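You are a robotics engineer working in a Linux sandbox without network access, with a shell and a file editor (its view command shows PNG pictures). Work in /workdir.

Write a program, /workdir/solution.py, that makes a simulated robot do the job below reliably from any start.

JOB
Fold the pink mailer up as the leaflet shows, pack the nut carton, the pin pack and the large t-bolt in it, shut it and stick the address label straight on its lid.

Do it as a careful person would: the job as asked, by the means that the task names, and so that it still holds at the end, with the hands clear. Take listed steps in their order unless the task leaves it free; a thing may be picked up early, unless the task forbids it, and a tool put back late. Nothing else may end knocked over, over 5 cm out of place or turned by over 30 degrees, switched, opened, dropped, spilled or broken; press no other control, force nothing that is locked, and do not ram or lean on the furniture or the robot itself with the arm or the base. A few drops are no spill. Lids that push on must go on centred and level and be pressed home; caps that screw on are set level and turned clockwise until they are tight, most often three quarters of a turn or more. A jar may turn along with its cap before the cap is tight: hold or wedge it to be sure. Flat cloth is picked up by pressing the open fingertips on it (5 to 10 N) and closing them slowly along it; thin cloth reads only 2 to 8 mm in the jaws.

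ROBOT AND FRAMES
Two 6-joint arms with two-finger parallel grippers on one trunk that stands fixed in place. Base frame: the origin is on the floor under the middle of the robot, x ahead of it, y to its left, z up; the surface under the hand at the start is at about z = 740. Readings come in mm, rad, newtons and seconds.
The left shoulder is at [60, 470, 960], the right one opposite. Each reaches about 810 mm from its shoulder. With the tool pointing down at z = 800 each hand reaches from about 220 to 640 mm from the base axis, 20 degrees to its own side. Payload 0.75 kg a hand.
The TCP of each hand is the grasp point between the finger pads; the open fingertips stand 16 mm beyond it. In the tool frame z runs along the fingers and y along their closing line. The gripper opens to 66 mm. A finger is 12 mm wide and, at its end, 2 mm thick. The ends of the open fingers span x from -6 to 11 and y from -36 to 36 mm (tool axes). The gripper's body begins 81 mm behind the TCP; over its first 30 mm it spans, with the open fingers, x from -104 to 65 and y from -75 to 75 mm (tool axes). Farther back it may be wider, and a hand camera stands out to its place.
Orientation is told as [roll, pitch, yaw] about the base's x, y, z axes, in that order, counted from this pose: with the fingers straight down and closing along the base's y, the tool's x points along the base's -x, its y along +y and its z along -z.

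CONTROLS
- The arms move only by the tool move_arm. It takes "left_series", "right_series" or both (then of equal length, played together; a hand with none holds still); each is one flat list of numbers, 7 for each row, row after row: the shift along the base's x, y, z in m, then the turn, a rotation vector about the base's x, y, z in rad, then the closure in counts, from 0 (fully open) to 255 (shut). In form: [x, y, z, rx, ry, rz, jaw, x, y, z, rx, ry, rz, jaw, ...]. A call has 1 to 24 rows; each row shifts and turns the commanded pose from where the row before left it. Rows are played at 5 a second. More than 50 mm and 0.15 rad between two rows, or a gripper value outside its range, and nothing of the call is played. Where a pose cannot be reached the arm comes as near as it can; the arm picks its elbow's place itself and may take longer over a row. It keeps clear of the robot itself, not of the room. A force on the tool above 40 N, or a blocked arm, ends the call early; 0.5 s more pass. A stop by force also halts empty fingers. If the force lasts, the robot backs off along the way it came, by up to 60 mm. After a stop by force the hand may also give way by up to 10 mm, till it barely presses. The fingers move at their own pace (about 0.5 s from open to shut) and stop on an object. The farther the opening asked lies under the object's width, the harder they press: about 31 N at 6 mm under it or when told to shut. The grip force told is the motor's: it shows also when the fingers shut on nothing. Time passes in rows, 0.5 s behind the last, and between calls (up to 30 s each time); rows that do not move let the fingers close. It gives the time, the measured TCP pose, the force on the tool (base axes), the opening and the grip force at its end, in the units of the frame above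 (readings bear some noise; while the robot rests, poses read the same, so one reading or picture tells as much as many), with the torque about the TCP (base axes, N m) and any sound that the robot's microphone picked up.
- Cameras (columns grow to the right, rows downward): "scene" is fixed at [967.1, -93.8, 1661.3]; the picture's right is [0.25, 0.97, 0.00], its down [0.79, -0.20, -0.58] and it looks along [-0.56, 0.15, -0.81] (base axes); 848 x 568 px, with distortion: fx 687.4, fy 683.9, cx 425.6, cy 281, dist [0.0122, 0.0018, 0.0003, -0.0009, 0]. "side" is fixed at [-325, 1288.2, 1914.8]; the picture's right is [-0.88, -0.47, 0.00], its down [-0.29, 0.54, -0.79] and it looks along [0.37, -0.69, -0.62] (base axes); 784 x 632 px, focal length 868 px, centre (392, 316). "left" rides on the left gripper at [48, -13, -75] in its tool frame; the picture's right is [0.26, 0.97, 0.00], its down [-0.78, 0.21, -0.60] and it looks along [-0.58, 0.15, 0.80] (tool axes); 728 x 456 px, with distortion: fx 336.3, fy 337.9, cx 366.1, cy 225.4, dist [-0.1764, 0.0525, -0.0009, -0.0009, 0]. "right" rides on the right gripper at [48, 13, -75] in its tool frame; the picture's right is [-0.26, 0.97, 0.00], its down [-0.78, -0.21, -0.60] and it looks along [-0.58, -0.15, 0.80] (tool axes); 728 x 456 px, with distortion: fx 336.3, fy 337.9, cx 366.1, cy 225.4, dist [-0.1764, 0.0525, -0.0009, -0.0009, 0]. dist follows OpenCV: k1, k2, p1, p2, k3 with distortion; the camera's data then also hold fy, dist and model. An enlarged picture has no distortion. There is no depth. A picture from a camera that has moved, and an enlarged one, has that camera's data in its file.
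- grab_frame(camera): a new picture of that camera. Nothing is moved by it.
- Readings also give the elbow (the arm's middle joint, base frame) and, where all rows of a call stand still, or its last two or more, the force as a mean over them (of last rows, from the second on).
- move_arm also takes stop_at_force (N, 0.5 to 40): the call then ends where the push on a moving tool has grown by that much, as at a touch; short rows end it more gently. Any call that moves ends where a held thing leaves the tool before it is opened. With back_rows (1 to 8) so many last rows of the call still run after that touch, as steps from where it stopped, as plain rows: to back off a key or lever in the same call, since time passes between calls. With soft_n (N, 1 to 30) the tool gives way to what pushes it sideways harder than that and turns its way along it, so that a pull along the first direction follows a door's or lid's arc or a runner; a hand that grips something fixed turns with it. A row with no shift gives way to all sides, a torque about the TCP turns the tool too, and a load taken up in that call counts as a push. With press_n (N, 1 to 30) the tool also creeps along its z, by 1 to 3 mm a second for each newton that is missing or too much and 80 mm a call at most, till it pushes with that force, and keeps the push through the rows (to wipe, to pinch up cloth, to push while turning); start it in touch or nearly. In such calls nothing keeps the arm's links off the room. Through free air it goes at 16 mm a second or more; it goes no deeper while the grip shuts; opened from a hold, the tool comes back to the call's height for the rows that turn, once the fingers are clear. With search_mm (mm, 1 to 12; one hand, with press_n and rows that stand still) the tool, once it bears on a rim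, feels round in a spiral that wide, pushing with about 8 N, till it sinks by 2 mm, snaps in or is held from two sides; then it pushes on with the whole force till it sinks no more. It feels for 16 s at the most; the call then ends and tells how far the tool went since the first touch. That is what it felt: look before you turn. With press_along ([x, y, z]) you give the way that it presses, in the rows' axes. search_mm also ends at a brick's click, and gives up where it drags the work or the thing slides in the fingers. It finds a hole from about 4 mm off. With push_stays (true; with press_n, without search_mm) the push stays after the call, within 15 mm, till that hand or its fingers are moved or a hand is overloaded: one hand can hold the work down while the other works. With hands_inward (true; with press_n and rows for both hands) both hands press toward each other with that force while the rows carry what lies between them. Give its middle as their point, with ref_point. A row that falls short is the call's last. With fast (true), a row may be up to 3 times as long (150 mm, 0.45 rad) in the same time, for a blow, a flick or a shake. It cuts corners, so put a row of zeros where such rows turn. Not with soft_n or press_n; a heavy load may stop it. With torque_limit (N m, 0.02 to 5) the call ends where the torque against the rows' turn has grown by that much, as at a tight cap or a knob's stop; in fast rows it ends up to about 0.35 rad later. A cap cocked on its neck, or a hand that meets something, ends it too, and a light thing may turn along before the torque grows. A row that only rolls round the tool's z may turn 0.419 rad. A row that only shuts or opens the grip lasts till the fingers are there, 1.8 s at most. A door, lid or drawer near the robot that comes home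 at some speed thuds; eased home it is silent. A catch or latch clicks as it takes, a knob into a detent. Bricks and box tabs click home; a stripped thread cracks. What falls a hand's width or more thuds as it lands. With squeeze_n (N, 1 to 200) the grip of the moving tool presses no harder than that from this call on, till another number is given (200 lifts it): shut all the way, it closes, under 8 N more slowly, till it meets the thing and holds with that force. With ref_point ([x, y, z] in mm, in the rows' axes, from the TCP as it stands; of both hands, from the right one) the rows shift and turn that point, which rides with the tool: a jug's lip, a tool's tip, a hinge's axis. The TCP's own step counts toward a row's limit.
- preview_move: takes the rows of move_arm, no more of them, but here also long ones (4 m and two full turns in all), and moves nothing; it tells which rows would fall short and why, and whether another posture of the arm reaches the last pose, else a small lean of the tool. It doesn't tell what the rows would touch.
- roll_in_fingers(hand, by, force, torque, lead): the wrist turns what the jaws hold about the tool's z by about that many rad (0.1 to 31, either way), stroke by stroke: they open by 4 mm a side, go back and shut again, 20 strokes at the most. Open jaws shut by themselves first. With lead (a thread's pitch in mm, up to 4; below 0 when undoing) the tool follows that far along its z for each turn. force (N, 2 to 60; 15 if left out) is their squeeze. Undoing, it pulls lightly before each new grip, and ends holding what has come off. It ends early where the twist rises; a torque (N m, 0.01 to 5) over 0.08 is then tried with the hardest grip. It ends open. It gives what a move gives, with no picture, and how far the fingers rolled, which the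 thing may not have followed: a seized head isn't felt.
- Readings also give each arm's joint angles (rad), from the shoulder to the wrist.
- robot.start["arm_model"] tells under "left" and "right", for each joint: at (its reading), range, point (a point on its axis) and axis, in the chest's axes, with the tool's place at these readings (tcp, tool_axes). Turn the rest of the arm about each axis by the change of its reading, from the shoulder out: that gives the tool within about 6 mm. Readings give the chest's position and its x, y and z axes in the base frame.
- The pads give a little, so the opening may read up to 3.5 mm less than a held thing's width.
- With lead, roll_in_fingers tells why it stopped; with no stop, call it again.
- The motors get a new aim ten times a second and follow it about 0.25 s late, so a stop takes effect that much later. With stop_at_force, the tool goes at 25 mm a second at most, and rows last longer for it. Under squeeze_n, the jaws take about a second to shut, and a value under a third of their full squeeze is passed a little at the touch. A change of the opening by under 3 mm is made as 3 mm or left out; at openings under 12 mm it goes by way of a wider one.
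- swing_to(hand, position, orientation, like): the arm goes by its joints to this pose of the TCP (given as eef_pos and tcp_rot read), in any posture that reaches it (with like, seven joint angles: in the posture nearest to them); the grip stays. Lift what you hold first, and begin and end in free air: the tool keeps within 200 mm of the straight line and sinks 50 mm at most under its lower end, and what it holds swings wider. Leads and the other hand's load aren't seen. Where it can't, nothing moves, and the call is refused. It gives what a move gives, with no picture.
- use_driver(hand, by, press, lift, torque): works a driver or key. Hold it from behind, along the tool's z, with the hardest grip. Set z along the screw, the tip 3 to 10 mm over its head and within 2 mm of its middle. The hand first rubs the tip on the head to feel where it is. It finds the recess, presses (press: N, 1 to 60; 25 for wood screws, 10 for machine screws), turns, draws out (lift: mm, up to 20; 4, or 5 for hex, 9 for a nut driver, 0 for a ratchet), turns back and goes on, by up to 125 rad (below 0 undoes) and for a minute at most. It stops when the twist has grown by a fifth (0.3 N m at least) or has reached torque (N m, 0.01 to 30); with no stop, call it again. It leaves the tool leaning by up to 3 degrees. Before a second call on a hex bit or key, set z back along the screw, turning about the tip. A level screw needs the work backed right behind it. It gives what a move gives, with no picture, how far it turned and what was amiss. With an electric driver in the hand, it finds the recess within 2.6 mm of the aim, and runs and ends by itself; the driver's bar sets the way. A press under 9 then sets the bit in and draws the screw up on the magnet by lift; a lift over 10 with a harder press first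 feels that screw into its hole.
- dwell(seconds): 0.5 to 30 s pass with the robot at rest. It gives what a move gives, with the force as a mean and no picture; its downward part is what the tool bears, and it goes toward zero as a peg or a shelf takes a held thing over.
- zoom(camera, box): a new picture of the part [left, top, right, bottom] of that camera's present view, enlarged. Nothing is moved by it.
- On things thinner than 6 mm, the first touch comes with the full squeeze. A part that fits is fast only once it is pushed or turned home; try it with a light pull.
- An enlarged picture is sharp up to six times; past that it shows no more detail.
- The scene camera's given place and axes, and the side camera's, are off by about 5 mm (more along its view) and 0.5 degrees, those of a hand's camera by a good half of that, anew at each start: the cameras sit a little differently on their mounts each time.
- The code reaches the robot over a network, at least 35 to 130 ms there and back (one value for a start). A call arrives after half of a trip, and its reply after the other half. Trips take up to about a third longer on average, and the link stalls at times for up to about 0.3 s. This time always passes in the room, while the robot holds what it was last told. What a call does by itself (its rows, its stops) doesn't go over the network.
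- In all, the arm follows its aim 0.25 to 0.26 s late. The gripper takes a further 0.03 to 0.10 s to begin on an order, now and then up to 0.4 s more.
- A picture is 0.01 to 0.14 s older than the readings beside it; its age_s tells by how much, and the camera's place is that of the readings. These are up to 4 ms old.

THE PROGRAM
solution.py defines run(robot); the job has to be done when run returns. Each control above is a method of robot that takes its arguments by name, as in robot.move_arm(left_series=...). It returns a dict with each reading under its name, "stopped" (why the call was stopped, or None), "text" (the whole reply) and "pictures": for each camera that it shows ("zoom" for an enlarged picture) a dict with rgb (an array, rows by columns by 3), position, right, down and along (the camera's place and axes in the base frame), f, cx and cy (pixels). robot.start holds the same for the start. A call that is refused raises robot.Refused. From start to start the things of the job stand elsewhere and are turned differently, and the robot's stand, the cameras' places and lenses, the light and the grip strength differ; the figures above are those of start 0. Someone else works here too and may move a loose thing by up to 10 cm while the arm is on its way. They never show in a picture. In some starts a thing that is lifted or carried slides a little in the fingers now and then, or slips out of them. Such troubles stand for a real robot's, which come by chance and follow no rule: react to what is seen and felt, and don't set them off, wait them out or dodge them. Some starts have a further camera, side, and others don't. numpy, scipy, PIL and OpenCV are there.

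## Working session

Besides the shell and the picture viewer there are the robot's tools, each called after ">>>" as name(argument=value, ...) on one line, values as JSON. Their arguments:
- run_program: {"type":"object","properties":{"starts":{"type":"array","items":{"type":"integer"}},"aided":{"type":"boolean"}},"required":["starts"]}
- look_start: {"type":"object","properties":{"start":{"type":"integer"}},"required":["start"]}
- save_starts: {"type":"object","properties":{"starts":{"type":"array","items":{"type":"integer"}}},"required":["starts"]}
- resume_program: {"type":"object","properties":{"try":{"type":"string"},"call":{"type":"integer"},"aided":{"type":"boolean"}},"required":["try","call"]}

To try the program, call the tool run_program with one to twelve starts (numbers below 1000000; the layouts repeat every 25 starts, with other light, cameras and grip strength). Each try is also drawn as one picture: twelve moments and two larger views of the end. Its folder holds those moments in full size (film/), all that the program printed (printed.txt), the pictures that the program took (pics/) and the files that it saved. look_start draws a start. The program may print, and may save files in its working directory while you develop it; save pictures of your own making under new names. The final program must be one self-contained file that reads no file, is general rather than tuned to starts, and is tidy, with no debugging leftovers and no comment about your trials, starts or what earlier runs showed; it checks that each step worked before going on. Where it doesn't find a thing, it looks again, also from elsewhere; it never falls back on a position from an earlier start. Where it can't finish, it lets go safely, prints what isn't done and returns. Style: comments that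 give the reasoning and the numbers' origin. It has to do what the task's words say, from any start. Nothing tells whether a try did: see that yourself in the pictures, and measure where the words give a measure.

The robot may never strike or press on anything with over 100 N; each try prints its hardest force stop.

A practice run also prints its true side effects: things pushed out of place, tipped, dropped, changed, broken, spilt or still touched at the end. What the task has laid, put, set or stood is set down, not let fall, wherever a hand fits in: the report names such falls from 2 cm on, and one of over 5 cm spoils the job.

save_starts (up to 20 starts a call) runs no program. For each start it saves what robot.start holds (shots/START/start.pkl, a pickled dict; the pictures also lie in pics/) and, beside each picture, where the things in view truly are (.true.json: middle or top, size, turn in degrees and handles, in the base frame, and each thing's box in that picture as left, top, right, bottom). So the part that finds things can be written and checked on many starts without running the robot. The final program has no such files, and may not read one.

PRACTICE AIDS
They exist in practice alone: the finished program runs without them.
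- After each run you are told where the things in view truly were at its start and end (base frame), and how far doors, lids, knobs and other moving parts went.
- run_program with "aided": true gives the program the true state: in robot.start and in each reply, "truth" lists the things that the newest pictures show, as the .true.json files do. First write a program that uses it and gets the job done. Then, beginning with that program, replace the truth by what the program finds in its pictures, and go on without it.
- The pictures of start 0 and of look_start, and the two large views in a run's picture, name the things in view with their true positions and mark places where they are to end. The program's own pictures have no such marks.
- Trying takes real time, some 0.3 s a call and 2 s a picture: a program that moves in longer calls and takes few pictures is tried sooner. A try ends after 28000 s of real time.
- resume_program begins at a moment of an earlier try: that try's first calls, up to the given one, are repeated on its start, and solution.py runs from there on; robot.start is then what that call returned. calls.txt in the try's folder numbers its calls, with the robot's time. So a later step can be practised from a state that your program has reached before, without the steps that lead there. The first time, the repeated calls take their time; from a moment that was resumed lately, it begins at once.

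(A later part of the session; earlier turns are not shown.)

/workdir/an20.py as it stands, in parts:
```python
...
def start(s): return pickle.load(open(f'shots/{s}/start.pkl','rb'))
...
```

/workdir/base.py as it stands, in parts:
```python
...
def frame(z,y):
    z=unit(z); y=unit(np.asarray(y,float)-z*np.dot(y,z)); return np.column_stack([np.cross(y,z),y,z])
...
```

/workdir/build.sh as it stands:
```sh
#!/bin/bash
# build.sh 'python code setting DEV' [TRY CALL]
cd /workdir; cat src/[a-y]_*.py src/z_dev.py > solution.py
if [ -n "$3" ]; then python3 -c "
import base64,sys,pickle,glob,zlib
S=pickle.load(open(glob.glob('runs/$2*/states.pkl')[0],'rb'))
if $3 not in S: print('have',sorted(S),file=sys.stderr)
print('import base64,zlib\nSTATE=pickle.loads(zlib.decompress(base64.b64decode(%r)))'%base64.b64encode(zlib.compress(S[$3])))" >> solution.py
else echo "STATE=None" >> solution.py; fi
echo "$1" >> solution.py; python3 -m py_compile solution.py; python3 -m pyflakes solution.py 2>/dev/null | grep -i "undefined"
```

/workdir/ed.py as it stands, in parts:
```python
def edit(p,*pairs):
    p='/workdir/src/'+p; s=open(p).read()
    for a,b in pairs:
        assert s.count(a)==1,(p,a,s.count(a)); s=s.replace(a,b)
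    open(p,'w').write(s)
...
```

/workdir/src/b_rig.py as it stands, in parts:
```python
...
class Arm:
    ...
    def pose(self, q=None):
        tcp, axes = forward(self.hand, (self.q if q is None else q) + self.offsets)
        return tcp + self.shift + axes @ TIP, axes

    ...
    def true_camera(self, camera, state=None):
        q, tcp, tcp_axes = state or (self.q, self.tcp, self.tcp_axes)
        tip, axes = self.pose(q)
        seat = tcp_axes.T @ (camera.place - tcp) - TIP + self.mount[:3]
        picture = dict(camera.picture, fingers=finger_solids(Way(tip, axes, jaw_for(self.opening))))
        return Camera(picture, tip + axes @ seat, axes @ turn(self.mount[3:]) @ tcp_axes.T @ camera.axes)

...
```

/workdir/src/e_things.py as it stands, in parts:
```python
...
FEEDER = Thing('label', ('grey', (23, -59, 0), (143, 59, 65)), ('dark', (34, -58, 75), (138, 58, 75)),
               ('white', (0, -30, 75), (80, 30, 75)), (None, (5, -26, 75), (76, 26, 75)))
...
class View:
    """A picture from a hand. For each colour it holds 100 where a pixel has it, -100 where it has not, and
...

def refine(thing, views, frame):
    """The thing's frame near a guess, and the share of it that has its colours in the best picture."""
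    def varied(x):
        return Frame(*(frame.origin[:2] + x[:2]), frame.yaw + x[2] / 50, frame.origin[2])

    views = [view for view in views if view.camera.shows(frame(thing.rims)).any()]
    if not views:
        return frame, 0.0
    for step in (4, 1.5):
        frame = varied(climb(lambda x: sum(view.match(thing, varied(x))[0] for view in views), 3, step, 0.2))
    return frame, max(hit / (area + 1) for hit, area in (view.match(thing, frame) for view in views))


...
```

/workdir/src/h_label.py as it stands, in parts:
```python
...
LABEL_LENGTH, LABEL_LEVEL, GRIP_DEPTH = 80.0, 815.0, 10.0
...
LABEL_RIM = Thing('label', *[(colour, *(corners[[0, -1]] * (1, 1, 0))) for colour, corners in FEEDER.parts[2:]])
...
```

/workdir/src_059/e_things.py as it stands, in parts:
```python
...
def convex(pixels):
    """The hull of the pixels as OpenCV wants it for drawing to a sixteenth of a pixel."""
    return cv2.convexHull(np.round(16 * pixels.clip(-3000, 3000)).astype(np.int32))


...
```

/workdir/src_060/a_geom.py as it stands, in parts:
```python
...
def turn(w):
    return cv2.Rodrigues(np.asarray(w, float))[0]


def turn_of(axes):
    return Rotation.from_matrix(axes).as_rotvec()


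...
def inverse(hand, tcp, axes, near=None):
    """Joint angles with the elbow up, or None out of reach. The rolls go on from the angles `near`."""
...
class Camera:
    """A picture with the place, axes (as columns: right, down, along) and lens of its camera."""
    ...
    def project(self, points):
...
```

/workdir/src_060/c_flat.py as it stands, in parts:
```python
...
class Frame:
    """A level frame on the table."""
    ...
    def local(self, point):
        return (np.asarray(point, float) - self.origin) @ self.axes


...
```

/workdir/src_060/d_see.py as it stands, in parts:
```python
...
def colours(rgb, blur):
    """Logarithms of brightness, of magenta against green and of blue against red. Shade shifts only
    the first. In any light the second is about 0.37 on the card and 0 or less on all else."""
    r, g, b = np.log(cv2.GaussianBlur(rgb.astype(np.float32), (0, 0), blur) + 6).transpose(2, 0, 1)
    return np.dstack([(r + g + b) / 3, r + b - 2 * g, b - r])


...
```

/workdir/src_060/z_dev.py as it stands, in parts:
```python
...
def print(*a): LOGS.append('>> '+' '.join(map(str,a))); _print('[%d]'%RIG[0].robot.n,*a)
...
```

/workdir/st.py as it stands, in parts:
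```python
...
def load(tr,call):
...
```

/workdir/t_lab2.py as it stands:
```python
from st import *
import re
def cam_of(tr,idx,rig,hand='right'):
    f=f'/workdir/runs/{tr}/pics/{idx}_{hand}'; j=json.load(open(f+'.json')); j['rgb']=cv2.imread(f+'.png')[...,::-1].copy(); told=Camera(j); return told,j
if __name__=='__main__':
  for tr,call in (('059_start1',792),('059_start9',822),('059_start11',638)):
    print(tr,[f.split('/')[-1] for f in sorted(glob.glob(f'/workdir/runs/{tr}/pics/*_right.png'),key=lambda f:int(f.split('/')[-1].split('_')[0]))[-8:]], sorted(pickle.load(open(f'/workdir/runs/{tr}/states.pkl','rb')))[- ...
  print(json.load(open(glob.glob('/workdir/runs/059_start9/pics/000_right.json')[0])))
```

```bash
cd /workdir; cat src/e_plan.py src/z_dev.py st.py
```

```text
# ---------------------------------------------------------------------------------------------
# Keeping clear. The hand is a set of solids measured on pictures of it, in the tool's x, its y and
# the distance behind the fingertips. Everything else is a cloud of points.
# ---------------------------------------------------------------------------------------------
HAND_BLOCKS = np.array([[(-25, -75, 87), (22, 75, 115)],  # rail
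                        [(20, -25, 87), (64, 25, 110)],  # camera
                        [(-116, -23, 104), (-25, 23, 155)],  # bracket opposite the camera
                        [(-38, -36, 115), (36, 36, 245)]], float)  # wrist
FOREARM_RADIUS = 38.0
# The plate that the arms stand on overhangs the table up to x = 170; their feet taper upward from it.
PLATE = np.array([(x, y, z) for x, z in ((170, 775), (170, 803), (170, 833), (140, 833), (105, 833), (70, 833))
                  for y in range(-590, 591, 20)]
                 + [(60 + r * np.cos(a), y + r * np.sin(a), z) for r, z in ((85, 865), (70, 900), (55, 935))
                    for a in np.linspace(-1.6, 1.6, 11) for y in (-470, 470)], float)


# The robot refuses poses that it believes to touch the plate. Its belief, as preview_move tells it, is
# met within 4 mm by these balls (x, y, z from the fingertips, radius) on the hand as the motors read it.
HAND_BALLS = np.array([(x, s * y, -depth, r) for s in (-1, 1) for x, y, depth, r in (
    (-3, 31, 11, 18), (-4, 38, 41, 26), (-4, 38, 70, 39), (-4, 54, 99, 31), (-75, 0, 141, 51), (38, 11, 105, 29))], float)


def believed_gap(hand, q):
    tcp, axes = forward(hand, q)
    balls = tcp + (HAND_BALLS[:, :3] + TIP) @ axes.T
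    return (np.hypot((balls[:, 0] - 170).clip(0), (balls[:, 2] - 823).clip(0)) - HAND_BALLS[:, 3]).min()


def finger_size(depth):
    return np.minimum(5.5 + 0.36 * depth, 28), np.minimum(1.5 + 0.45 * depth, 26)


def block_rims(low, high, step):
    (x0, y0, z0), (x1, y1, z1) = low, high
    ring = along_lines([(x0, y0), (x0, y1), (x1, y1), (x1, y0)], step)
    return np.vstack([np.column_stack([ring, np.full(len(ring), z)]) for z in np.linspace(z0, z1, int((z1 - z0) / 35) + 2)])


BODY_POINTS = np.vstack([block_rims(*block, 26) for block in HAND_BLOCKS])


def opening_at(jaw):
    return 66 * (1 - jaw / 255)


@functools.cache
def hand_points(opening):
    fingers = [(i * finger_size(d)[0], j * (opening / 2 + finger_size(d)[1]), d)
               for d in (0, 14, 28, 42, 56, 70) for i in (-1, 0, 1) for j in (-1, 1)]
    return np.vstack([fingers, BODY_POINTS]) * (1, 1, -1)


def finger_solids(way):
    """The corners of a solid round each finger."""
    half = opening_at(way.jaw) / 2
    return [way.tip + np.array([(i * (finger_size(d)[0] + 2), s * (half + y), -d) for d in (-2, 30, 60, 80) for i in (-1, 1)
                                for y in (-2, finger_size(d)[1] + 2)]) @ way.axes.T for s in (-1, 1)]


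def hand_gap(way, points):
    """The least distance from the hand to the points; below 0 where one lies inside it."""
    p = (points - way.tip) @ way.axes * (1, 1, -1)
    p = p[(np.abs(p - (-26, 0, 122)) < (140, 125, 175)).all(1)]
    if not len(p):
        return 50.0
    out = np.maximum(HAND_BLOCKS[:, None, 0] - p, p - HAND_BLOCKS[:, None, 1])
    gap = (np.linalg.norm(out.clip(0), axis=2) + out.max(2).clip(max=0)).min()
    wide, thick = finger_size(p[:, 2])
    fingers = np.max([0.94 * (np.abs(p[:, 0]) - wide), -p[:, 2], p[:, 2] - 88,
                      0.91 * (np.abs(p[:, 1]) - opening_at(way.jaw) / 2 - thick)], 0)
    return min(gap, fingers.min(), 50.0)


class Posed:
    """An arm at a waypoint."""

    def __init__(self, arm, way, q):
        self.way, self.q = way, q
        elbow, wrist = chain(arm.hand, q + arm.offsets)[:2]
        self.forearm = wrist + arm.shift + np.outer(np.arange(9) / 8, elbow - wrist)
        self.points = way.tip + hand_points(round(opening_at(way.jaw))) @ way.axes.T
        self.load = way.tip + arm.load @ way.axes.T

    def gap_to(self, points):
        if not len(points):
            return 50.0
        return min(hand_gap(self.way, points), cdist(self.forearm, points).min() - FOREARM_RADIUS,
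                   cdist(self.load, points).min(initial=60) - 4)

    def gap_to_arm(self, other):
        if cdist(self.points[::7], other.points[::7]).min() > 110:
            return 50.0
        return min(self.gap_to(other.points), other.gap_to(self.points),
                   cdist(self.forearm, other.forearm).min() - 2 * FOREARM_RADIUS)


def posed_now(arm):
    return Posed(arm, Way(*arm.pose(), arm.goal.jaw), arm.q)


def lack(have, want):
    """0 where there is as much as wanted, 1 where there is none; it goes on rising from there."""
    return (max(want - have, 0) / want) ** 2


def follow(arm, ways):
    """The arm at each of the waypoints, and a cost for the worst posture; None where it cannot follow."""
    path, cost = [], 0.0
    for way in ways:
        q = arm.joints_for(way.tip, way.axes, path[-1] if path else None)
        if q is None or (spare := np.minimum(q - JOINT_MIN, JOINT_MAX - q) - 0.08).min() < 0:
            return None
        # A straight wrist or elbow makes the joints race.
        cost = max(cost, 6 * lack(q[4], 0.55) + 6 * lack(q[2] - 0.25, 0.55) + 6 * lack(JOINT_MAX[4] - q[4], 0.3) + 0.05 * q[3] ** 2 + 0.01 * q[5] ** 2
                   + 9 * lack(believed_gap(arm.hand, q) - 5, 15) + 5 * lack(spare[[0, 1, 3, 5]].min(), 0.3))
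        path.append(q)
    return [Posed(arm, way, q) for way, q in zip(ways, path)], cost


# A stroke that costs 2 just grazes the card or passes a thing at 7 mm. Up to FAIR it is taken as it is.
FAIR, HOPELESS = 4.0, 11.0


class Choice:
    def __init__(self, cost, option, poses):
        self.cost, self.option, self.poses = cost, option, poses


class Stroke:
    """The options (cost, option) of a hand for a stroke, given as ways(option) -> waypoints. Cost is added
    for a poor posture and for coming near the table, the things on it and the given points of card."""

    def __init__(self, rig, hand, options, ways, card=()):
        self.rig, self.hand, self.ways, self.card = rig, hand, ways, card
        self.options, self.known = sorted(options, key=lambda o: o[0]), {}

    def judge(self, cost, option):
        poses, posture = follow(self.rig[self.hand], self.ways(option)) or ([], np.inf)
        cost += posture
        for weight, wanted, gap in ((8, 15, lambda p: p.points[36:, 2].min() - TABLE), (2, 8, lambda p: p.gap_to(self.card)),
                                    (8, 15, lambda p: p.gap_to(self.rig.room.points))):
            if cost < HOPELESS:
                cost += weight * lack(min(map(gap, poses)), wanted)
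        return Choice(cost, option, poses)

    def best(self, others=(), count=1, limit=HOPELESS):
        """The cheapest choices, with cost added for coming near the given poses of the other arm."""
        best = []
        for i, (cost, option) in enumerate(self.options):
            if cost >= limit:
                break
            alone = self.known[i] = self.known.get(i) or self.judge(cost, option)
            cost = alone.cost
            for mine, other in ((mine, other) for mine in alone.poses[::-1] for other in others):
                if cost >= limit:
                    break
                cost = max(cost, alone.cost + 8 * lack(mine.gap_to_arm(other), 25))
            if cost < limit:
                best = sorted(best + [Choice(cost, option, alone.poses)], key=lambda c: c.cost)[:count]
                limit = best[-1].cost if len(best) == count else limit
        return best


def best_hand(rig, hands, options, ways, card, what, others=()):
    """The hand that does a stroke at the least cost, and how."""
    plans = [(hand, plan) for hand in hands for plan in Stroke(rig, hand, options, ways, card).best(others, 1, rig.limit)]
    if not plans:
        raise Trouble(f'the hands cannot get at the {what}')
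    hand, plan = min(plans, key=lambda each: each[1].cost)
    rig.cost = max(rig.cost, plan.cost)
    return hand, plan


def best_pair(rig, firsts, seconds, what):
    """The cheapest way to do one of the strokes `firsts` while the other hand does its stroke in `seconds`."""
    best, limit = None, rig.limit
    for hand, first in sorted(((s.hand, c) for s in firsts for c in s.best((), 8, limit)), key=lambda each: each[1].cost):
        for second in seconds[other_hand(hand)].best(first.poses, 1, limit - first.cost - 0.1):
            best, limit = (hand, first, second), first.cost + second.cost
    if best is None:
        raise Trouble(f'the hands cannot get at the {what}')
    rig.cost = max(rig.cost, limit)
    return best


def other_hand(hand):
    return 'left' if hand == 'right' else 'right'


def is_easy(q):
    """The arm is aimed up to 20 mm beyond where it comes to rest, so elbow and wrist need some spare."""
    return q is not None and q[2] > 0.72 and 0.3 < q[4] < 1.95 and (q > JOINT_MIN + 0.1).all() and (q < JOINT_MAX - 0.1).all()


def travel(rig, hand, q, jaw=None, card=()):
    """Goes to the joint angles q through free air: straight in the joints where that is clear, else
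    by way of higher places."""
    arm, other = rig[hand], posed_now(rig[other_hand(hand)])
    jaw = arm.goal.jaw if jaw is None else jaw
    start = arm.joints_for(arm.goal.tip, arm.goal.axes, arm.q)
    start = arm.q if start is None else start

    def raised(q, by):
        tip, axes = arm.pose(q)
        for share, inward in ((1, 0.3), (1, 0.7), (1, 1.2), (0.6, 1.2)):
            up = arm.joints_for(tip + share * by * (UP + inward * unit((shoulder(hand) - tip) * (0.3, 1, 0))), axes, q)
            if is_easy(up):
                return up
        return q

    def poses_on(corners):
        poses = []
        for a, b in zip(corners, corners[1:]):
            (p0, a0), (p1, a1) = arm.pose(a), arm.pose(b)
            count = int(max(np.linalg.norm(p1 - p0) / 30, (np.abs(b - a) * (19, 19, 14, 9, 9, 9)).max())) + 1
            poses += [Posed(arm, Way(*arm.pose(x), jaw), x) for x in np.linspace(a, b, count + 1)[1:]]
        return poses

    def gaps(p):
        return vec(p.points[:, 2].min() - TABLE, p.gap_to(rig.room.points), p.gap_to_arm(other) - 10, p.gap_to(card) + 8,
                   believed_gap(hand, p.q))

    wanted = np.minimum(20, np.minimum(*[gaps(Posed(arm, Way(*arm.pose(x), jaw), x)) for x in (start, q)]) - 2)
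    routes = [[], [raised(start, 50), raised(q, 50)], [raised(start, 120), raised(q, 120)],
              [raised(start, 100), arm.lookout, raised(q, 100)], [raised(start, 190), raised(q, 190)]]
    best = None
    for route in routes:
        poses = poses_on([start, *route, q])
        spare = min((gaps(p) - wanted).min() for p in poses)
        if best is None or spare > best[0]:
            best = spare, poses
        if spare >= 0:
            break
    if best[0] < -12:
        raise Trouble(f'there is no clear way for the {hand} hand')
    rig.move({hand: [p.way for p in best[1]]}, step=48)


def go_home(rig, hand, card=()):
    q = rig[hand].lookout
    if np.abs(q - rig[hand].q).max() > 0.1:
        travel(rig, hand, q, card=card)
    if rig[hand].goal.jaw != OPEN:
        rig.move({hand: Way(jaw=OPEN)}, rest=2)

# ------------------------------------------------------------------ DEV ONLY
import pickle, time, sys
np.set_printoptions(precision=1, suppress=True, linewidth=200)
class Spy:
    def __init__(s, robot):
        s._r=robot; s.start=robot.start; s.Refused=robot.Refused; s.n=0; s.truth={}; s.t=0; s._truth(robot.start)
    def _truth(s,r):
        for t in r.get('truth') or []: s.truth[t['name'].replace('pink mailer ','')]=dict(t,call=s.n)
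    def __getattr__(s,name):
        f=getattr(s._r,name)
        def g(**k):
            r=f(**k); s.n+=1; s._truth(r); s.t=r.get('time_s',s.t); s.last=r
            for l in r['text'].split('\n'):
                if any(x in l for x in('short','stopped','sound','hear','click','thud','slip','left the')): LOG('   ! call',s.n,l[:130])
            return r
        return g
LOGS=[]; STEPS=[]; STATES={}; DEV=dict(snap=(),stop=None,echo=False,mm=150,cams=('scene',),keep=False); CAMS={}; RIG=[]
def LOG(*a):
    LOGS.append(' '.join(map(str,a)))
    if DEV['echo']: _print(*a)
_print=print
def print(*a): LOGS.append('>> '+' '.join(map(str,a))); _print('[%d]'%RIG[0].robot.n,*a)
TN={'front':'front wall','back':'back wall','lid':'lid','flap':'tuck flap'}
for _s in SIDE: TN.update({_s+' front ear':_s+' front ear',_s+' back ear':_s+' back ear',_s+' outer':_s+' outer wall',_s+' top':_s+' wall top',_s+' inner':_s+' inner wall',_s+' wing':_s+' lid wing'})
def AB(n): return ''.join(w[0] for w in n.split()) if ' ' in n else n
def true_frame(spy): m=spy.truth['pink mailer']; return Frame(*m['centre'][:2],rad(m['yaw']+90))
def angles(spy,fresh=3,M=None,loose=()):
    if 'pink mailer' not in spy.truth: return ' '.join('%s=%d'%(AB(k),M.angles[k]) for k in loose)
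    m=spy.truth['pink mailer']; out='true (%d %d %d) t%s'%(*m['centre'][:2],m['yaw']+90,m['tilt'])
    for k,n in TN.items():
        t=spy.truth.get(n); t=t['now'] if t and t['call']>spy.n-fresh else None
        if M is None:
            if t is not None and abs(t)>1.5 and (abs(t-90)>2.6 or k in('lid','flap','front','back')): out+=' %s=%d'%(AB(k),t)
        elif k in loose or (t is not None and abs(t-M.angles[k])>3.5): out+=' %s=%d/%s'%(AB(k),M.angles[k],'?' if t is None else int(t))
    return out
def err(rig,h):
    a=rig[h]; p,R=a.pose(); return '%s dP %s F %s op %.1f'%(h[0],p-a.goal.tip,a.force.round(),a.opening)
def snap(rig,name,point,mm,cams):
    spy=rig.robot
    for cam in cams:
        if cam in SIDE: rgb=spy.grab_frame(camera=cam)['pictures'][cam]['rgb']
        elif cam in CAMS:
            c=Camera(CAMS[cam]); u=c.project(point); h=mm*c.focal[0]/((point-c.place)@c.axes[:,2]); H,W=c.rgb.shape[:2]; w=h*W/H
            l=np.clip(u[0]-w,0,W-2*w);t=np.clip(u[1]-h,0,H-2*h)
            rgb=spy.zoom(camera=cam,box=[int(x) for x in(l,t,l+2*w,t+2*h)])['pictures']['zoom']['rgb']
        else: continue
        cv2.imwrite('s_%04d_%s_%s.jpg'%(spy.n,name,cam),rgb[...,::-1])
THINGS={t.name:t for t in(BOARD,FEEDER,*ITEMS)}
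def fr(f): return (*f.origin[:2],f.yaw,f.origin[2])
def save(rig,M):
    STATES[rig.robot.n]=pickle.dumps(dict(n=rig.robot.n,arms={h:{k:(dict(v.__dict__) if isinstance(v,Way) else v) for k,v in a.__dict__.items() if k!='eye'} for h,a in rig.arms.items()},
        M=(fr(M.frame),M.angles),frames={t.name:fr(f) for t,f in rig.room.frames.items()},clutter=np.packbits(rig.room.clutter),table=np.packbits(rig.room.table),done=[s.what for s in STEPS if s.finished],cams={k:dict(v,rgb=np.zeros(v['rgb'].shape[:2]+(0,),'u1')) for k,v in CAMS.items()}))
class Stop(Exception): pass
def wrap_(name,after):
    f=globals()[name]
    def g(rig,*a,**k):
        r=f(rig,*a,**k)
        if rig.real: after(rig,r,sys._getframe(1).f_code.co_name,*a,**k)
        return r
    globals()[name]=g
def _survey(rig,M,caller,old,loose,*a,**k):
    LOG('%4d %4.0fs seen (%.1f %.1f %.1f)'%(rig.robot.n,rig.robot.t,*M.frame.origin[:2],np.degrees(M.frame.yaw)),angles(rig.robot,3,M,loose),'sh',SH[-1])
    DEV['M']=M
    if caller in('work_through','run','slide_to'): save(rig,M)
wrap_('survey',_survey)
SH=[0]; _fit=fit_mailer
def fit_mailer(cams,M,loose,**k):
    r=_fit(cams,M,loose,**k); SH.append([round(float(s.share(r[0])),2) for s in r[1]]); spy=RIG[0].robot
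    if DEV['keep'] or min(SH[-1])<.8: pickle.dump(dict(cams=[(c.picture,c.place,c.axes) for c in cams],M=(fr(M.frame),M.angles),loose=loose,truth=spy.truth),open('view_%04d.pkl'%spy.n,'wb'))
    return r
_o=lambda c:(np.round(np.hstack(c.option),2).tolist(),round(float(c.cost),1))
wrap_('best_hand',lambda rig,r,c,hands,o,s,card,what,*a,**k:LOG('     plan',what,r[0][0],_o(r[1])))
wrap_('best_pair',lambda rig,r,c,f,s,what,*a:LOG('     plan',what,r[0][0],_o(r[1]),_o(r[2])))
wrap_('best_place',lambda rig,r,c,M,steps:LOG('  PLACE',r.origin[:2].round(),round(np.degrees(r.yaw)),'edge',rig.room.edge,'cpu %.0f'%time.process_time()))
def _loc(rig,F,c,M,th,*a,**k):
    t=rig.robot.truth.get({'board':'sample board','label':'address label'}.get(th.name,th.name)); P=F(40,0,0) if th is FEEDER else F.origin
    LOG('%4d located'%rig.robot.n,th.name,P,round(np.degrees(F.yaw)),t and (t['centre'],t['yaw']+(90 if th is FEEDER else -90),t['tilt']))
wrap_('locate',_loc)
wrap_('seen_again',lambda rig,F,c,h,th,old:_loc(rig,F,c,None,th) or LOG('      shift',old.local(F.origin)))
_rf=refine
def refine(th,v,f):
    r=_rf(th,v,f); LOG('        share',th.name,'%.2f'%r[1]); return r
wrap_('spot_in_box',lambda rig,F,c,M,th:_loc(rig,F,c,M,th) if F else LOG('      NOT in box',th.name))
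wrap_('look_round',lambda rig,r,c,M,views:LOG('   table',CELLS[rig.room.table>0].min(0),CELLS[rig.room.table>0].max(0)) or cv2.imwrite('table.png',np.dstack([np.uint8(127+127*mosaic(views,'wood',TABLE)),rig.room.table*255,rig.room.clutter*255])[::-1,::-1]))
wrap_('label_on_lid',lambda rig,F,c,M:LOG('      label',F and (M.frame.local(F(40,0,0)),round(np.degrees(F.yaw-M.frame.yaw),1))))
wrap_('felt_height',lambda rig,r,*a:LOG('       felt %.1f'%r))
_fa=fit_arms
def fit_arms(*a):
    r=_fa(*a); LOG('calibrated',r[1].round(),r[0].origin,'%.1f'%np.degrees(r[0].yaw)); return r
_si=Step.__init__
def _init(s,what,acts,*a,**k):
    def w(act):
        def g(rig,M):
            if rig.real:
                if DEV['stop'] and DEV['stop'] in what: raise Stop
                LOG('%4d =='%rig.robot.n,what,s.attempts); DEV['now']=what
            return act(rig,M)
        return g
    _si(s,what,[w(x) for x in acts],*a,**k); STEPS.append(s)
Step.__init__=_init
_mv=Rig.move
def _move(rig,paths,*a,**k):
    try: _mv(rig,paths,*a,**k)
    except Trouble:
        if rig.real:
            f=sys._getframe(1); LOG('   trouble in',f.f_code.co_name,f.f_lineno,*[(err(rig,h),rig[h].pose()[0]) for h in SIDE]); snap(rig,'trouble',rig[list(paths)[0]].pose()[0],150,('scene','side'))
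        raise
    f=sys._getframe(1)
    if rig.real and any(x==f.f_code.co_name or x=='%s:%d'%(f.f_code.co_name,f.f_lineno) for x in DEV['snap']) and DEV.get('in','') in DEV.get('now',''):
        h=list(paths)[0]; snap(rig,f.f_code.co_name,rig[h].pose()[0],DEV['mm'],[h if c=='hand' else c for c in DEV['cams']]+[h]*(f.f_code.co_name in DEV.get('hand',()))); LOG('%4d    '%rig.robot.n,f.f_code.co_name,f.f_lineno,angles(rig.robot,len(DEV['cams'])),err(rig,h))
Rig.move=_move
_ri=Rig.__init__
def _rinit(rig,robot): _ri(rig,robot); RIG.append(rig)
Rig.__init__=_rinit
def restore(robot,st):
    rig=Rig(robot); robot.n=st['n']; CAMS.update(st['cams'])
    for h,d in st['arms'].items():
        for k,v in d.items():
            if k=='goal': w=Way(); w.__dict__.update(v); v=w
            setattr(rig[h],k,v)
    rig.room=Room({THINGS[n]:Frame(*f) for n,f in st['frames'].items()},np.unpackbits(st['clutter']).reshape(CELLS.shape[:2]),np.unpackbits(st['table']).reshape(CELLS.shape[:2]) if 'table' in st else np.uint8(CELLS[...,0]>st['edge']))
    return rig,Mailer(Frame(*st['M'][0]),st['M'][1])
def resumed(robot):
    rig,M=restore(robot,STATE); stages=[creasing_steps(),forming_steps(),packing_steps(),shutting_steps()]
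    for s in STEPS: s.finished=s.what in STATE['done']
    if DEV.get('stay',1):
        bp=best_place; n=[0]
        def first(rig,M,steps):
            n[0]+=1; return M.frame if n[0]==1 and rehearse(rig,M,steps[0])[1] else bp(rig,M,steps)
        globals()['best_place']=first
    try:
        for steps in stages: M=work_through(rig,M,steps)
    except Trouble as t: print('giving up',t); withdraw(rig)
_run=run
def run(robot):
    robot=Spy(robot); CAMS.update({k:v for k,v in robot.start['pictures'].items() if k not in SIDE}); t=time.process_time()
    try: (DEV.get('run') or (resumed if STATE else _run))(robot)
    except Stop: pass
    finally:
        pickle.dump(STATES,open('states.pkl','wb')); pickle.dump(robot.truth,open('truth.pkl','wb')); open('log.txt','w').write('\n'.join(LOGS)+'\n')
        _print('end: call',robot.n,'t %.0f cpu %.0f'%(robot.t,time.process_time()-t),'retries',[(s.what,s.attempts) for s in STEPS if s.attempts>1],'last',DEV.get('now'))
"""load a saved state offline: rig,M=load('052_start1',164)"""
from feas import *
def load(tr,call):
    st=pickle.loads(pickle.load(open(glob.glob(f'/workdir/runs/{tr}*/states.pkl')[0],'rb'))[call]); rig=Rig(Robot())
    for h,d in st['arms'].items():
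        for k,v in d.items():
            if k=='goal': w=Way(); w.__dict__.update(v); v=w
            setattr(rig[h],k,v)
    T={t.name:t for t in(BOARD,FEEDER,*ITEMS)}
    rig.room=Room({T[n]:Frame(*f) for n,f in st['frames'].items()},np.unpackbits(st['clutter']).reshape(CELLS.shape[:2]),np.unpackbits(st['table']).reshape(CELLS.shape[:2]) if 'table' in st else np.uint8(CELLS[...,0]>st['edge']))
    return rig,Mailer(Frame(*st['M'][0]),st['M'][1])
ALL=lambda:creasing_steps()+forming_steps()+packing_steps()+shutting_steps()
def why(rig,M,what,act=0,n=6,limit=60):
    _b=Stroke.best; N=[0]
    def best(s,others=(),count=1,lim=HOPELESS,**k):
        r=_b(s,others,count,k.get('limit',lim))
        if N[0]<n:
            N[0]+=1; lib.HOPELESS=limit; s.known={}; b=_b(s,others,2,limit); lib.HOPELESS=HOPELESS
            if not b: print(s.hand,'no reach',len(s.options))
            for c in b:
                P=c.poses; I=lambda x:np.array(x).astype(int)
                print(s.hand,'pair' if others else 'solo',np.round(np.hstack(c.option),2).tolist(),'%.1f'%c.cost,'q4 %.2f q2 %.2f q3 %.1f q5 %.2f'%(min(p.q[4] for p in P),min(p.q[2] for p in P),max(abs(p.q[3]) for p in P),max(abs(p.q[5]) for p in P)),'tab',int(min(p.points[36:,2].min() for p in P)-TABLE),'room',I([p.gap_to(rig.room.points) for p in P]).min(),'card',I([p.gap_to(s.card) for p in P]).min(),'arm',I([min([p.gap_to_arm(x) for x in others] or [50]) for p in P]).min(),'bel',int(min(believed_gap(s.hand,p.q) for p in P)))
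        return r
    Stroke.best=best; r=Rehearsal(rig,M.frame,HOPELESS)
    try: [s for s in ALL() if s.what==what][0].acts[act](r,M); print('cost',r.cost)
    except Trouble as e:
        import traceback; print(e,[f.name+':%d'%f.lineno for f in traceback.extract_tb(e.__traceback__)][1:])
    Stroke.best=_b
```

```bash
cd /workdir; rm -f v/a.png; python montage.py v/a.png 2 1400 runs/059_start1/pics/862_right.png runs/059_start9/pics/893_right.png runs/059_start11/pics/702_right.png; cat lib.py | head -40; python t_lab2.py; grep -n "def climb" -A22 src/*.py; grep -n "def seen_again" -A25 src/g_pack.py
```

```text
"""exec the sources for offline use"""
import glob,os,pickle,json
import numpy as np
for f in sorted(glob.glob('/workdir/src/[a-y]_*.py')): exec(compile(open(f).read(),f,'exec'))
np.set_printoptions(precision=1,suppress=True,linewidth=170)
def arms_of(tr,call):
    st=pickle.loads(pickle.load(open(glob.glob(f'/workdir/runs/{tr}*/states.pkl')[0],'rb'))[call]); out={}
    for h,d in st['arms'].items():
        a=Arm.__new__(Arm); a.__dict__.update(d); w=Way(); w.__dict__.update(d['goal']); a.goal=w; out[h]=a
    return out,st
059_start1 ['862_right.png', '867_right.png', '870_right.png', '874_right.png', '880_right.png', '885_right.png', '888_right.png', '891_right.png'] [770, 792, 831, 849]
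059_start9 ['893_right.png', '898_right.png', '901_right.png', '904_right.png', '910_right.png', '915_right.png', '918_right.png', '921_right.png'] [797, 822, 861, 879]
059_start11 ['702_right.png', '707_right.png', '710_right.png', '713_right.png', '717_right.png', '722_right.png', '726_right.png', '729_right.png'] [617, 638, 674, 692]
{'position': [294.4, -72.0, 1072.7], 'right': [0.2481, 0.9685, -0.02], 'down': [0.7869, -0.1894, 0.5873], 'along': [0.565, -0.1614, -0.8091], 'f': 336.3, 'cx': 366.1, 'cy': 225.4, 'fy': 337.9, 'dist': [-0.1764, 0.0525, -0.0009, -0.0009, 0], 'model': 'radial', 'age_s': 0.034}
src/d_see.py:116:def climb(score, count, step, fine):
src/d_see.py-117-    """Where a score of `count` numbers is highest, from zeros on."""
src/d_see.py-118-    simplex = step * np.vstack([np.zeros(count), np.eye(count)])
src/d_see.py-119-    return minimize(lambda x: -score(x), simplex[0], method='Nelder-Mead',
src/d_see.py-120-                    options=dict(initial_simplex=simplex, xatol=fine, fatol=np.inf, maxfev=40 * count)).x
src/d_see.py-121-
src/d_see.py-122-
src/d_see.py-123-def fit_mailer(cameras, mailer, loose, lost=False):
src/d_see.py-124-    """The mailer as the pictures show it. `loose` gives the range of each angle that is not known."""
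src/d_see.py-125-    sights = [Sight(camera, mailer.frame(0, 0, 40)) for camera in cameras]
src/d_see.py-126-    # The box may hold the items or bear the label.
src/d_see.py-127-    for sight in sights if mailer.is_boxed() else ():
src/d_see.py-128-        sight.excuse(mailer.frame(block_rims((-45, -66, 2), (45, 66, 59), 200)))
src/d_see.py-129-
src/d_see.py-130-    def score(m, blur=1.6, once=True):
src/d_see.py-131-        # A panel that is hidden is taken to be where it is expected.
src/d_see.py-132-        return sum(sight.score(m, blur, once) for sight in sights) - 0.08 * sum(abs(m.angles[k] - mailer.angles[k]) for k in loose)
src/d_see.py-133-
src/d_see.py-134-    def scan(m):
src/d_see.py-135-        for name, (low, high) in loose.items():
src/d_see.py-136-            m = max((m.bent({name: a}) for a in np.arange(low, high + 0.1, 3)), key=score)
src/d_see.py-137-        return m
src/d_see.py-138-
6:def seen_again(rig, hand, thing, frame):
7-    """The frame of a thing that should lie just under a hand. It may have been moved meanwhile."""
8-    if not rig.real:
9-        return frame
10-    seen, share = refine(thing, [view_from(rig, hand)], frame)
11-    rig.check(share > 0.25 and np.linalg.norm(seen.origin - frame.origin) < 9 and abs(seen.yaw - frame.yaw) < 0.2,
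12-              f'the {thing.name} is not where it should be')
13-    return seen
14-
15-
16-def pack(rig, mailer, item):
17-    """Takes an item from where it lies into the box."""
18-    lies = locate(rig, mailer, item, 'left') if rig.real else rig.room.frames.get(item)
19-    if lies and not in_box(mailer, lies.origin):
20-        room = rig.room
21-        try:
22-            rig.room = room.without(item, BOARD)
23-            room = room.having(item, carry(rig, mailer, item, lies))
24-        finally:
25-            rig.room = room
26-        rig.check(not rig.real or spot_in_box(rig, mailer, item), f'the {item.name} is not in the box')
27-    rig.room = rig.room.without(item)
28-
29-
30-def carry(rig, mailer, item, lies):
31-    """The hand may be tilted across the item to take it, as the item then lines up with the pads. In the
```

View /workdir/v/a.png

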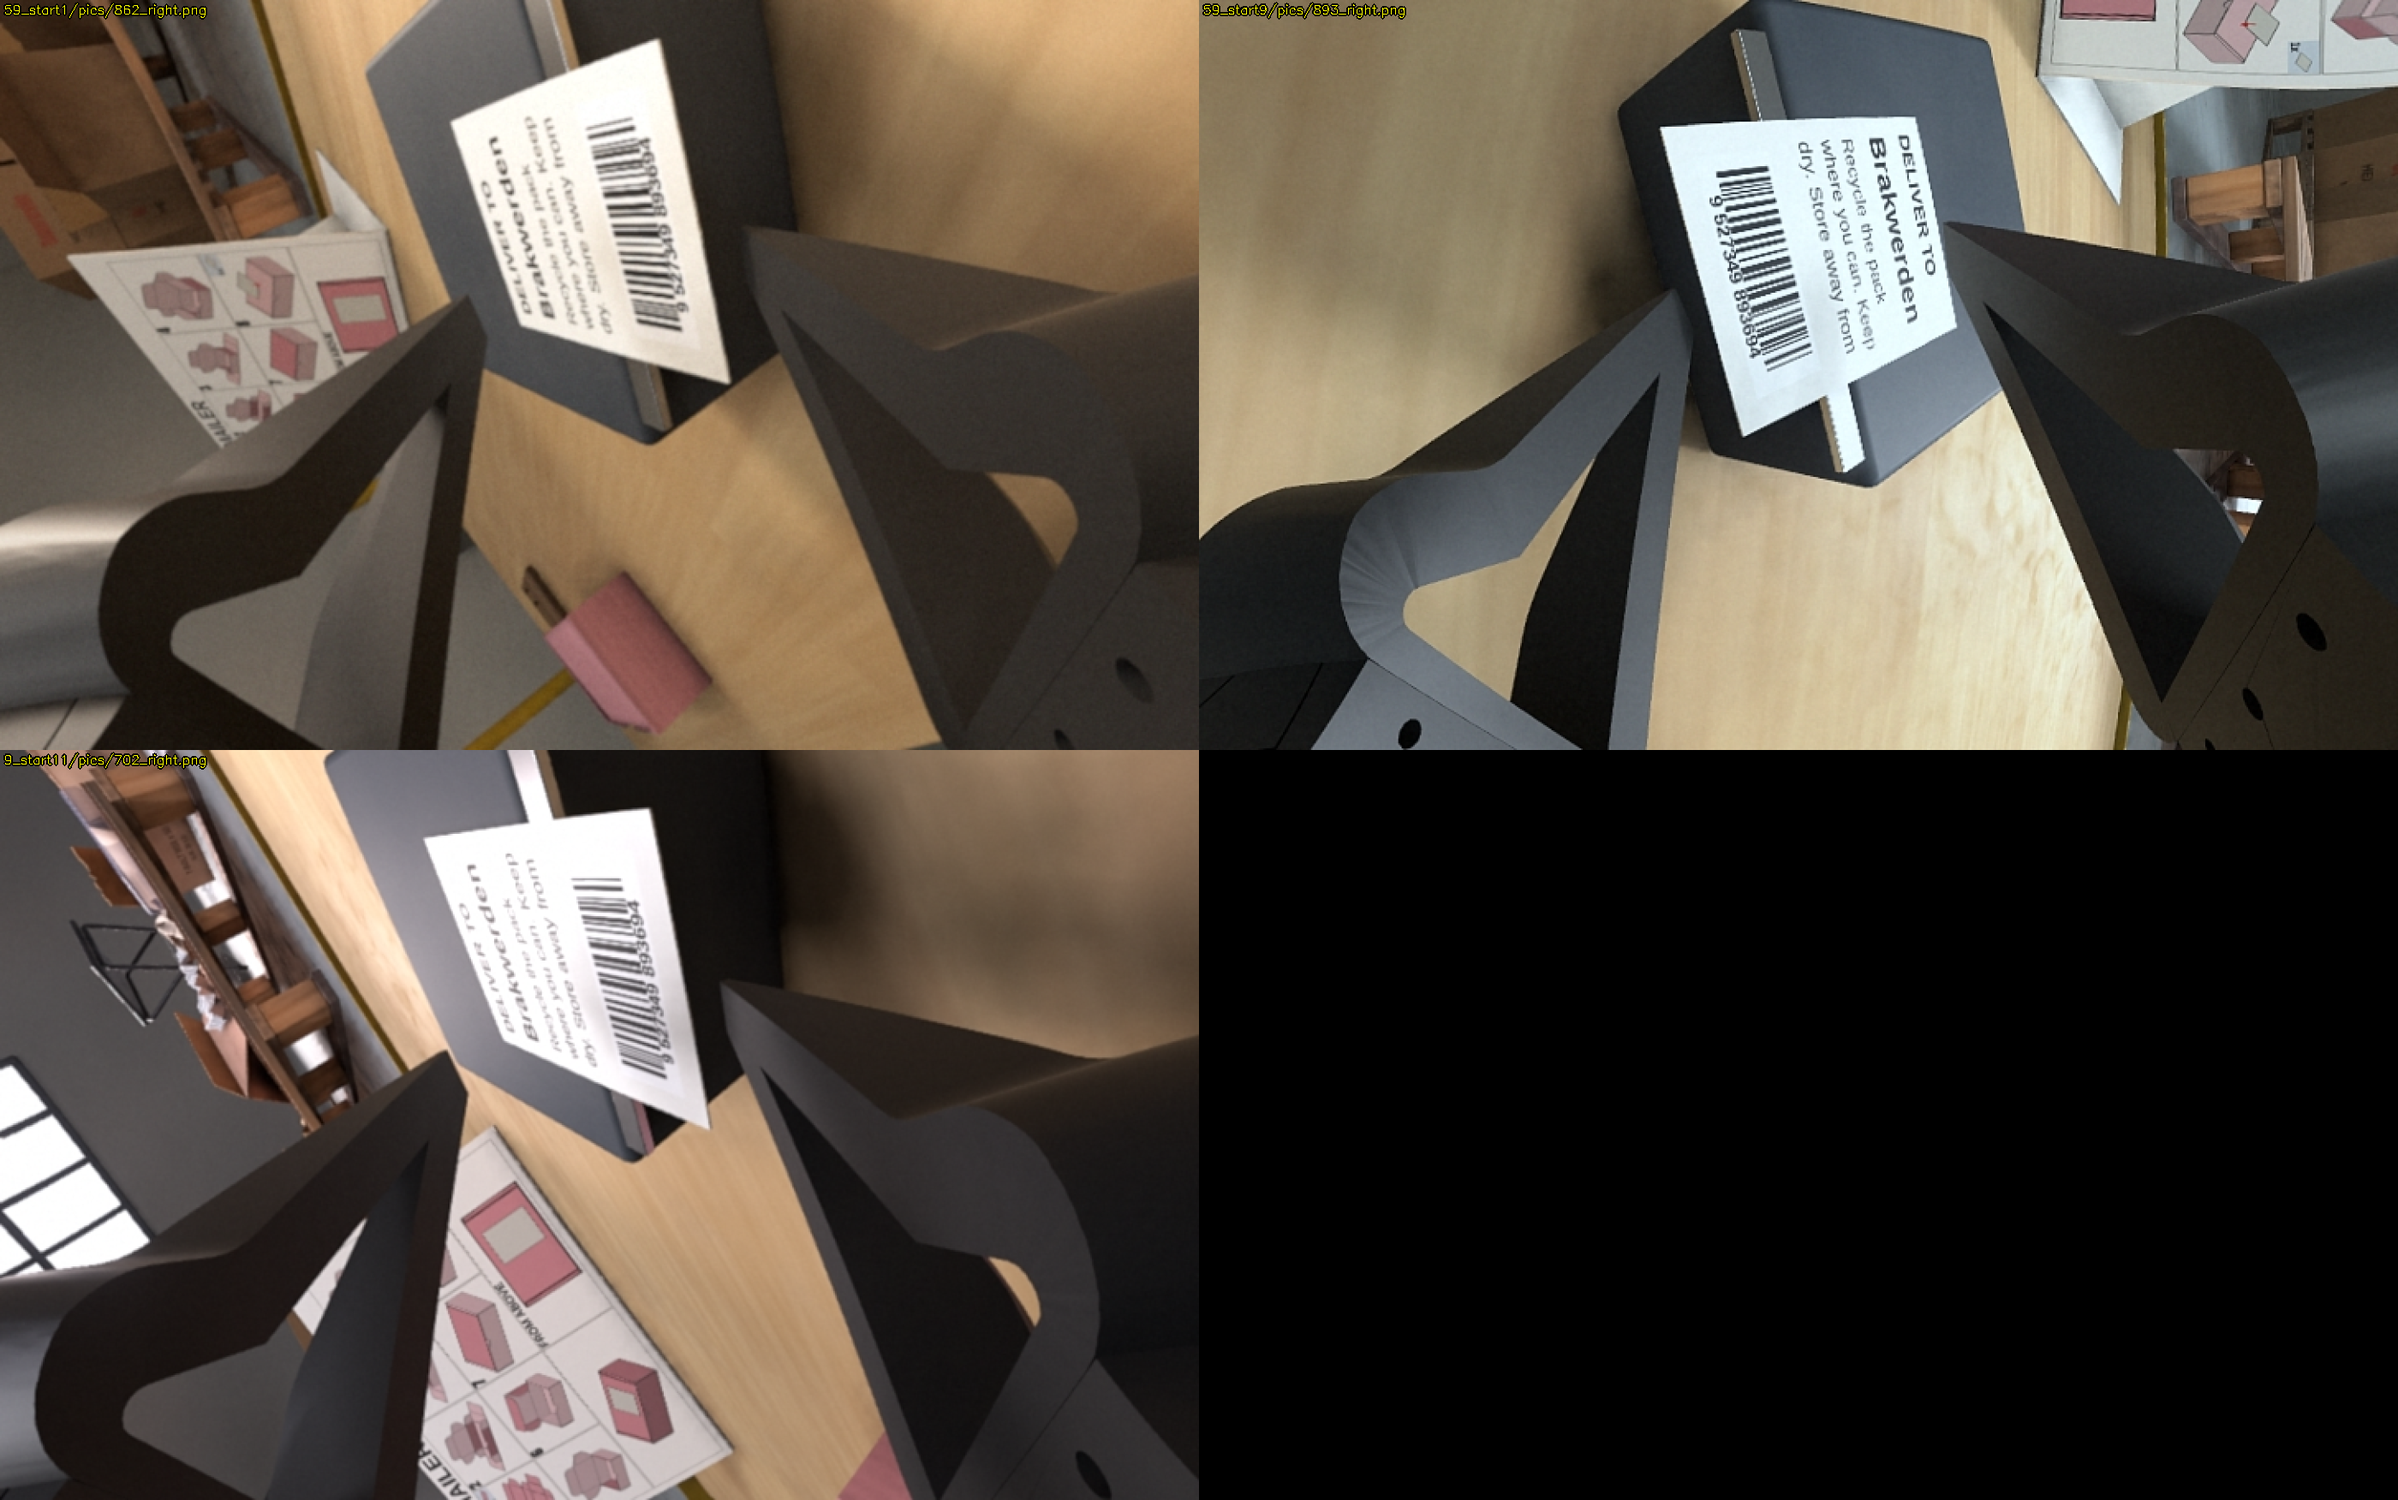

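```bash
cd /workdir; ls shots | tr '\n' ' '; python - <<'E'
from ed import *
edit('e_things.py',('''def refine(thing, views, frame):
    """The thing's frame near a guess, and the share of it that has its colours in the best picture."""
    def varied(x):
        return Frame(*(frame.origin[:2] + x[:2]), frame.yaw + x[2] / 50, frame.origin[2])
''','''def refine(thing, views, frame, level_too=False):
    """The thing's frame near a guess, and the share of it that has its colours in the best picture."""
    def varied(x):
        return Frame(*(frame.origin[:2] + x[:2]), frame.yaw + x[2] / 50, frame.origin[2] + x[3:].sum())
'''),("for view in views), 3, step, 0.2))","for view in views), 3 + level_too, step, 0.2))"))
E
cat > t_lab2.py <<'E'
from st import *
def true_cam(tr,idx,rig,hand='right'):
    S=pickle.load(open(f'/workdir/shots/{tr.split("start")[1]}/start.pkl','rb')); a0=Arm(hand,S); c0=Camera(S['pictures'][hand])
    seat=a0.tcp_axes.T@(c0.place-a0.tcp); ax=a0.tcp_axes.T@c0.axes
    f=f'/workdir/runs/{tr}/pics/{idx}_{hand}'; j=json.load(open(f+'.json')); j['rgb']=cv2.imread(f+'.png')[...,::-1].copy(); told=Camera(j)
    A=turn(turn_of(told.axes@ax.T)); tcp=told.place-A@seat; arm=rig[hand]; q=inverse(hand,tcp,A); arm.opening=50
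    return arm.true_camera(told,(q,tcp,A)),arm.pose(q)
if __name__=='__main__':
  out=[]
  for tr,call,idx in (('059_start1',792,862),('059_start9',822,893),('059_start11',638,702)):
    rig,M=load(tr,call); cam,(tip,axes)=true_cam(tr,idx,rig); F=rig.room.frames[FEEDER]; L=Frame(*F.origin[:2],F.yaw,LABEL_LEVEL); v=View(cam)
    for d in ((0,0,0,0),(5,4,4,.04),(-5,-4,-4,-.04),(-5,4,5,0)):
        G=Frame(*(L.origin[:2]+d[:2]),L.yaw+d[3],L.origin[2]+d[2]); s,sh=refine(LABEL_RIM,[v],G,True); print(tr,L.local(s.origin),'%.1f'%np.degrees(s.yaw-L.yaw),'%.2f'%sh)
    im=np.dstack([np.uint8(v.colours['white'].astype(int)+128)]*3); im=cv2.addWeighted(im,.4,v.camera.rgb[...,::-1].copy(),.6,0)
    for fr,c in ((L,(0,0,255)),(s,(0,255,0))): cv2.polylines(im,[convex(v.camera.project(fr(LABEL_RIM.parts[0][1])))],True,c,1,shift=4)
    out.append(im[:330,150:560])
  cv2.imwrite('v/a.png',np.hstack(out))
E
rm -f v/a.png; python t_lab2.py
```

```text
0 1 10 11 12 13 14 15 16 17 18 19 2 20 21 22 23 24 3 4 5 6 7 8 9 Traceback (most recent call last):
  File "/workdir/t_lab2.py", line 11, in <module>
    rig,M=load(tr,call); cam,(tip,axes)=true_cam(tr,idx,rig); F=rig.room.frames[FEEDER]; L=Frame(*F.origin[:2],F.yaw,LABEL_LEVEL); v=View(cam)
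          ~~~~^^^^^^^^^
  File "/workdir/st.py", line 4, in load
    st=pickle.loads(pickle.load(open(glob.glob(f'/workdir/runs/{tr}*/states.pkl')[0],'rb'))[call]); rig=Rig(Robot())
                    ~~~~~~~~~~~~~~~~~~~~~~~~~~~~~~~~~~~~~~~~~~~~~~~~~~~~~~~~~~~~~~~~~~~~~~~^^^^^^
KeyError: 792
```

View /workdir/v/a.png

```text
The path /workdir/v/a.png does not exist. Please provide a valid path.
```

```bash
cd /workdir; sed -i "s#glob.glob(f'/workdir/runs/{tr}\*/states.pkl')\[0\]#sorted(glob.glob(f'/workdir/runs/{tr}*/states.pkl'),key=len)[0]#" st.py; sed -i "s#glob.glob('runs/\$2\*/states.pkl')\[0\]#sorted(glob.glob('runs/\$2*/states.pkl'),key=len)[0]#" build.sh; grep -n sorted build.sh st.py | cut -c1-150; python t_lab2.py
```

```text
build.sh:6:S=pickle.load(open(sorted(glob.glob('runs/$2*/states.pkl'),key=len)[0],'rb'))
build.sh:7:if $3 not in S: print('have',sorted(S),file=sys.stderr)
st.py:4:    st=pickle.loads(pickle.load(open(sorted(glob.glob(f'/workdir/runs/{tr}*/states.pkl'),key=len)[0],'rb'))[call]); rig=Rig(Robot())
059_start1 [ 0.4  0.5 -1.8] -0.4 1.00
059_start1 [ 6.2  1.8 10.9] -0.2 0.30
059_start1 [  6.6   3.  -18.8] 9.0 0.22
059_start1 [-0.4  0.4 -1.5] -0.3 0.99
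059_start9 [ 1.7  1.1 -2.3] -0.8 0.95
059_start9 [ 3.3  0.4 -4.5] 0.9 0.95
059_start9 [-4.1  3.  -6.7] -2.2 0.25
059_start9 [ 2.   1.3 -2.5] -0.4 0.96
059_start11 [ 3.4 -2.3 -1.8] 0.1 0.98
059_start11 [ 1.6 -2.9 -0.6] 0.3 0.97
059_start11 [ 2.  -2.8 -0.6] 0.5 0.98
059_start11 [ 1.5 -2.6 -0.6] -0.1 0.96
```

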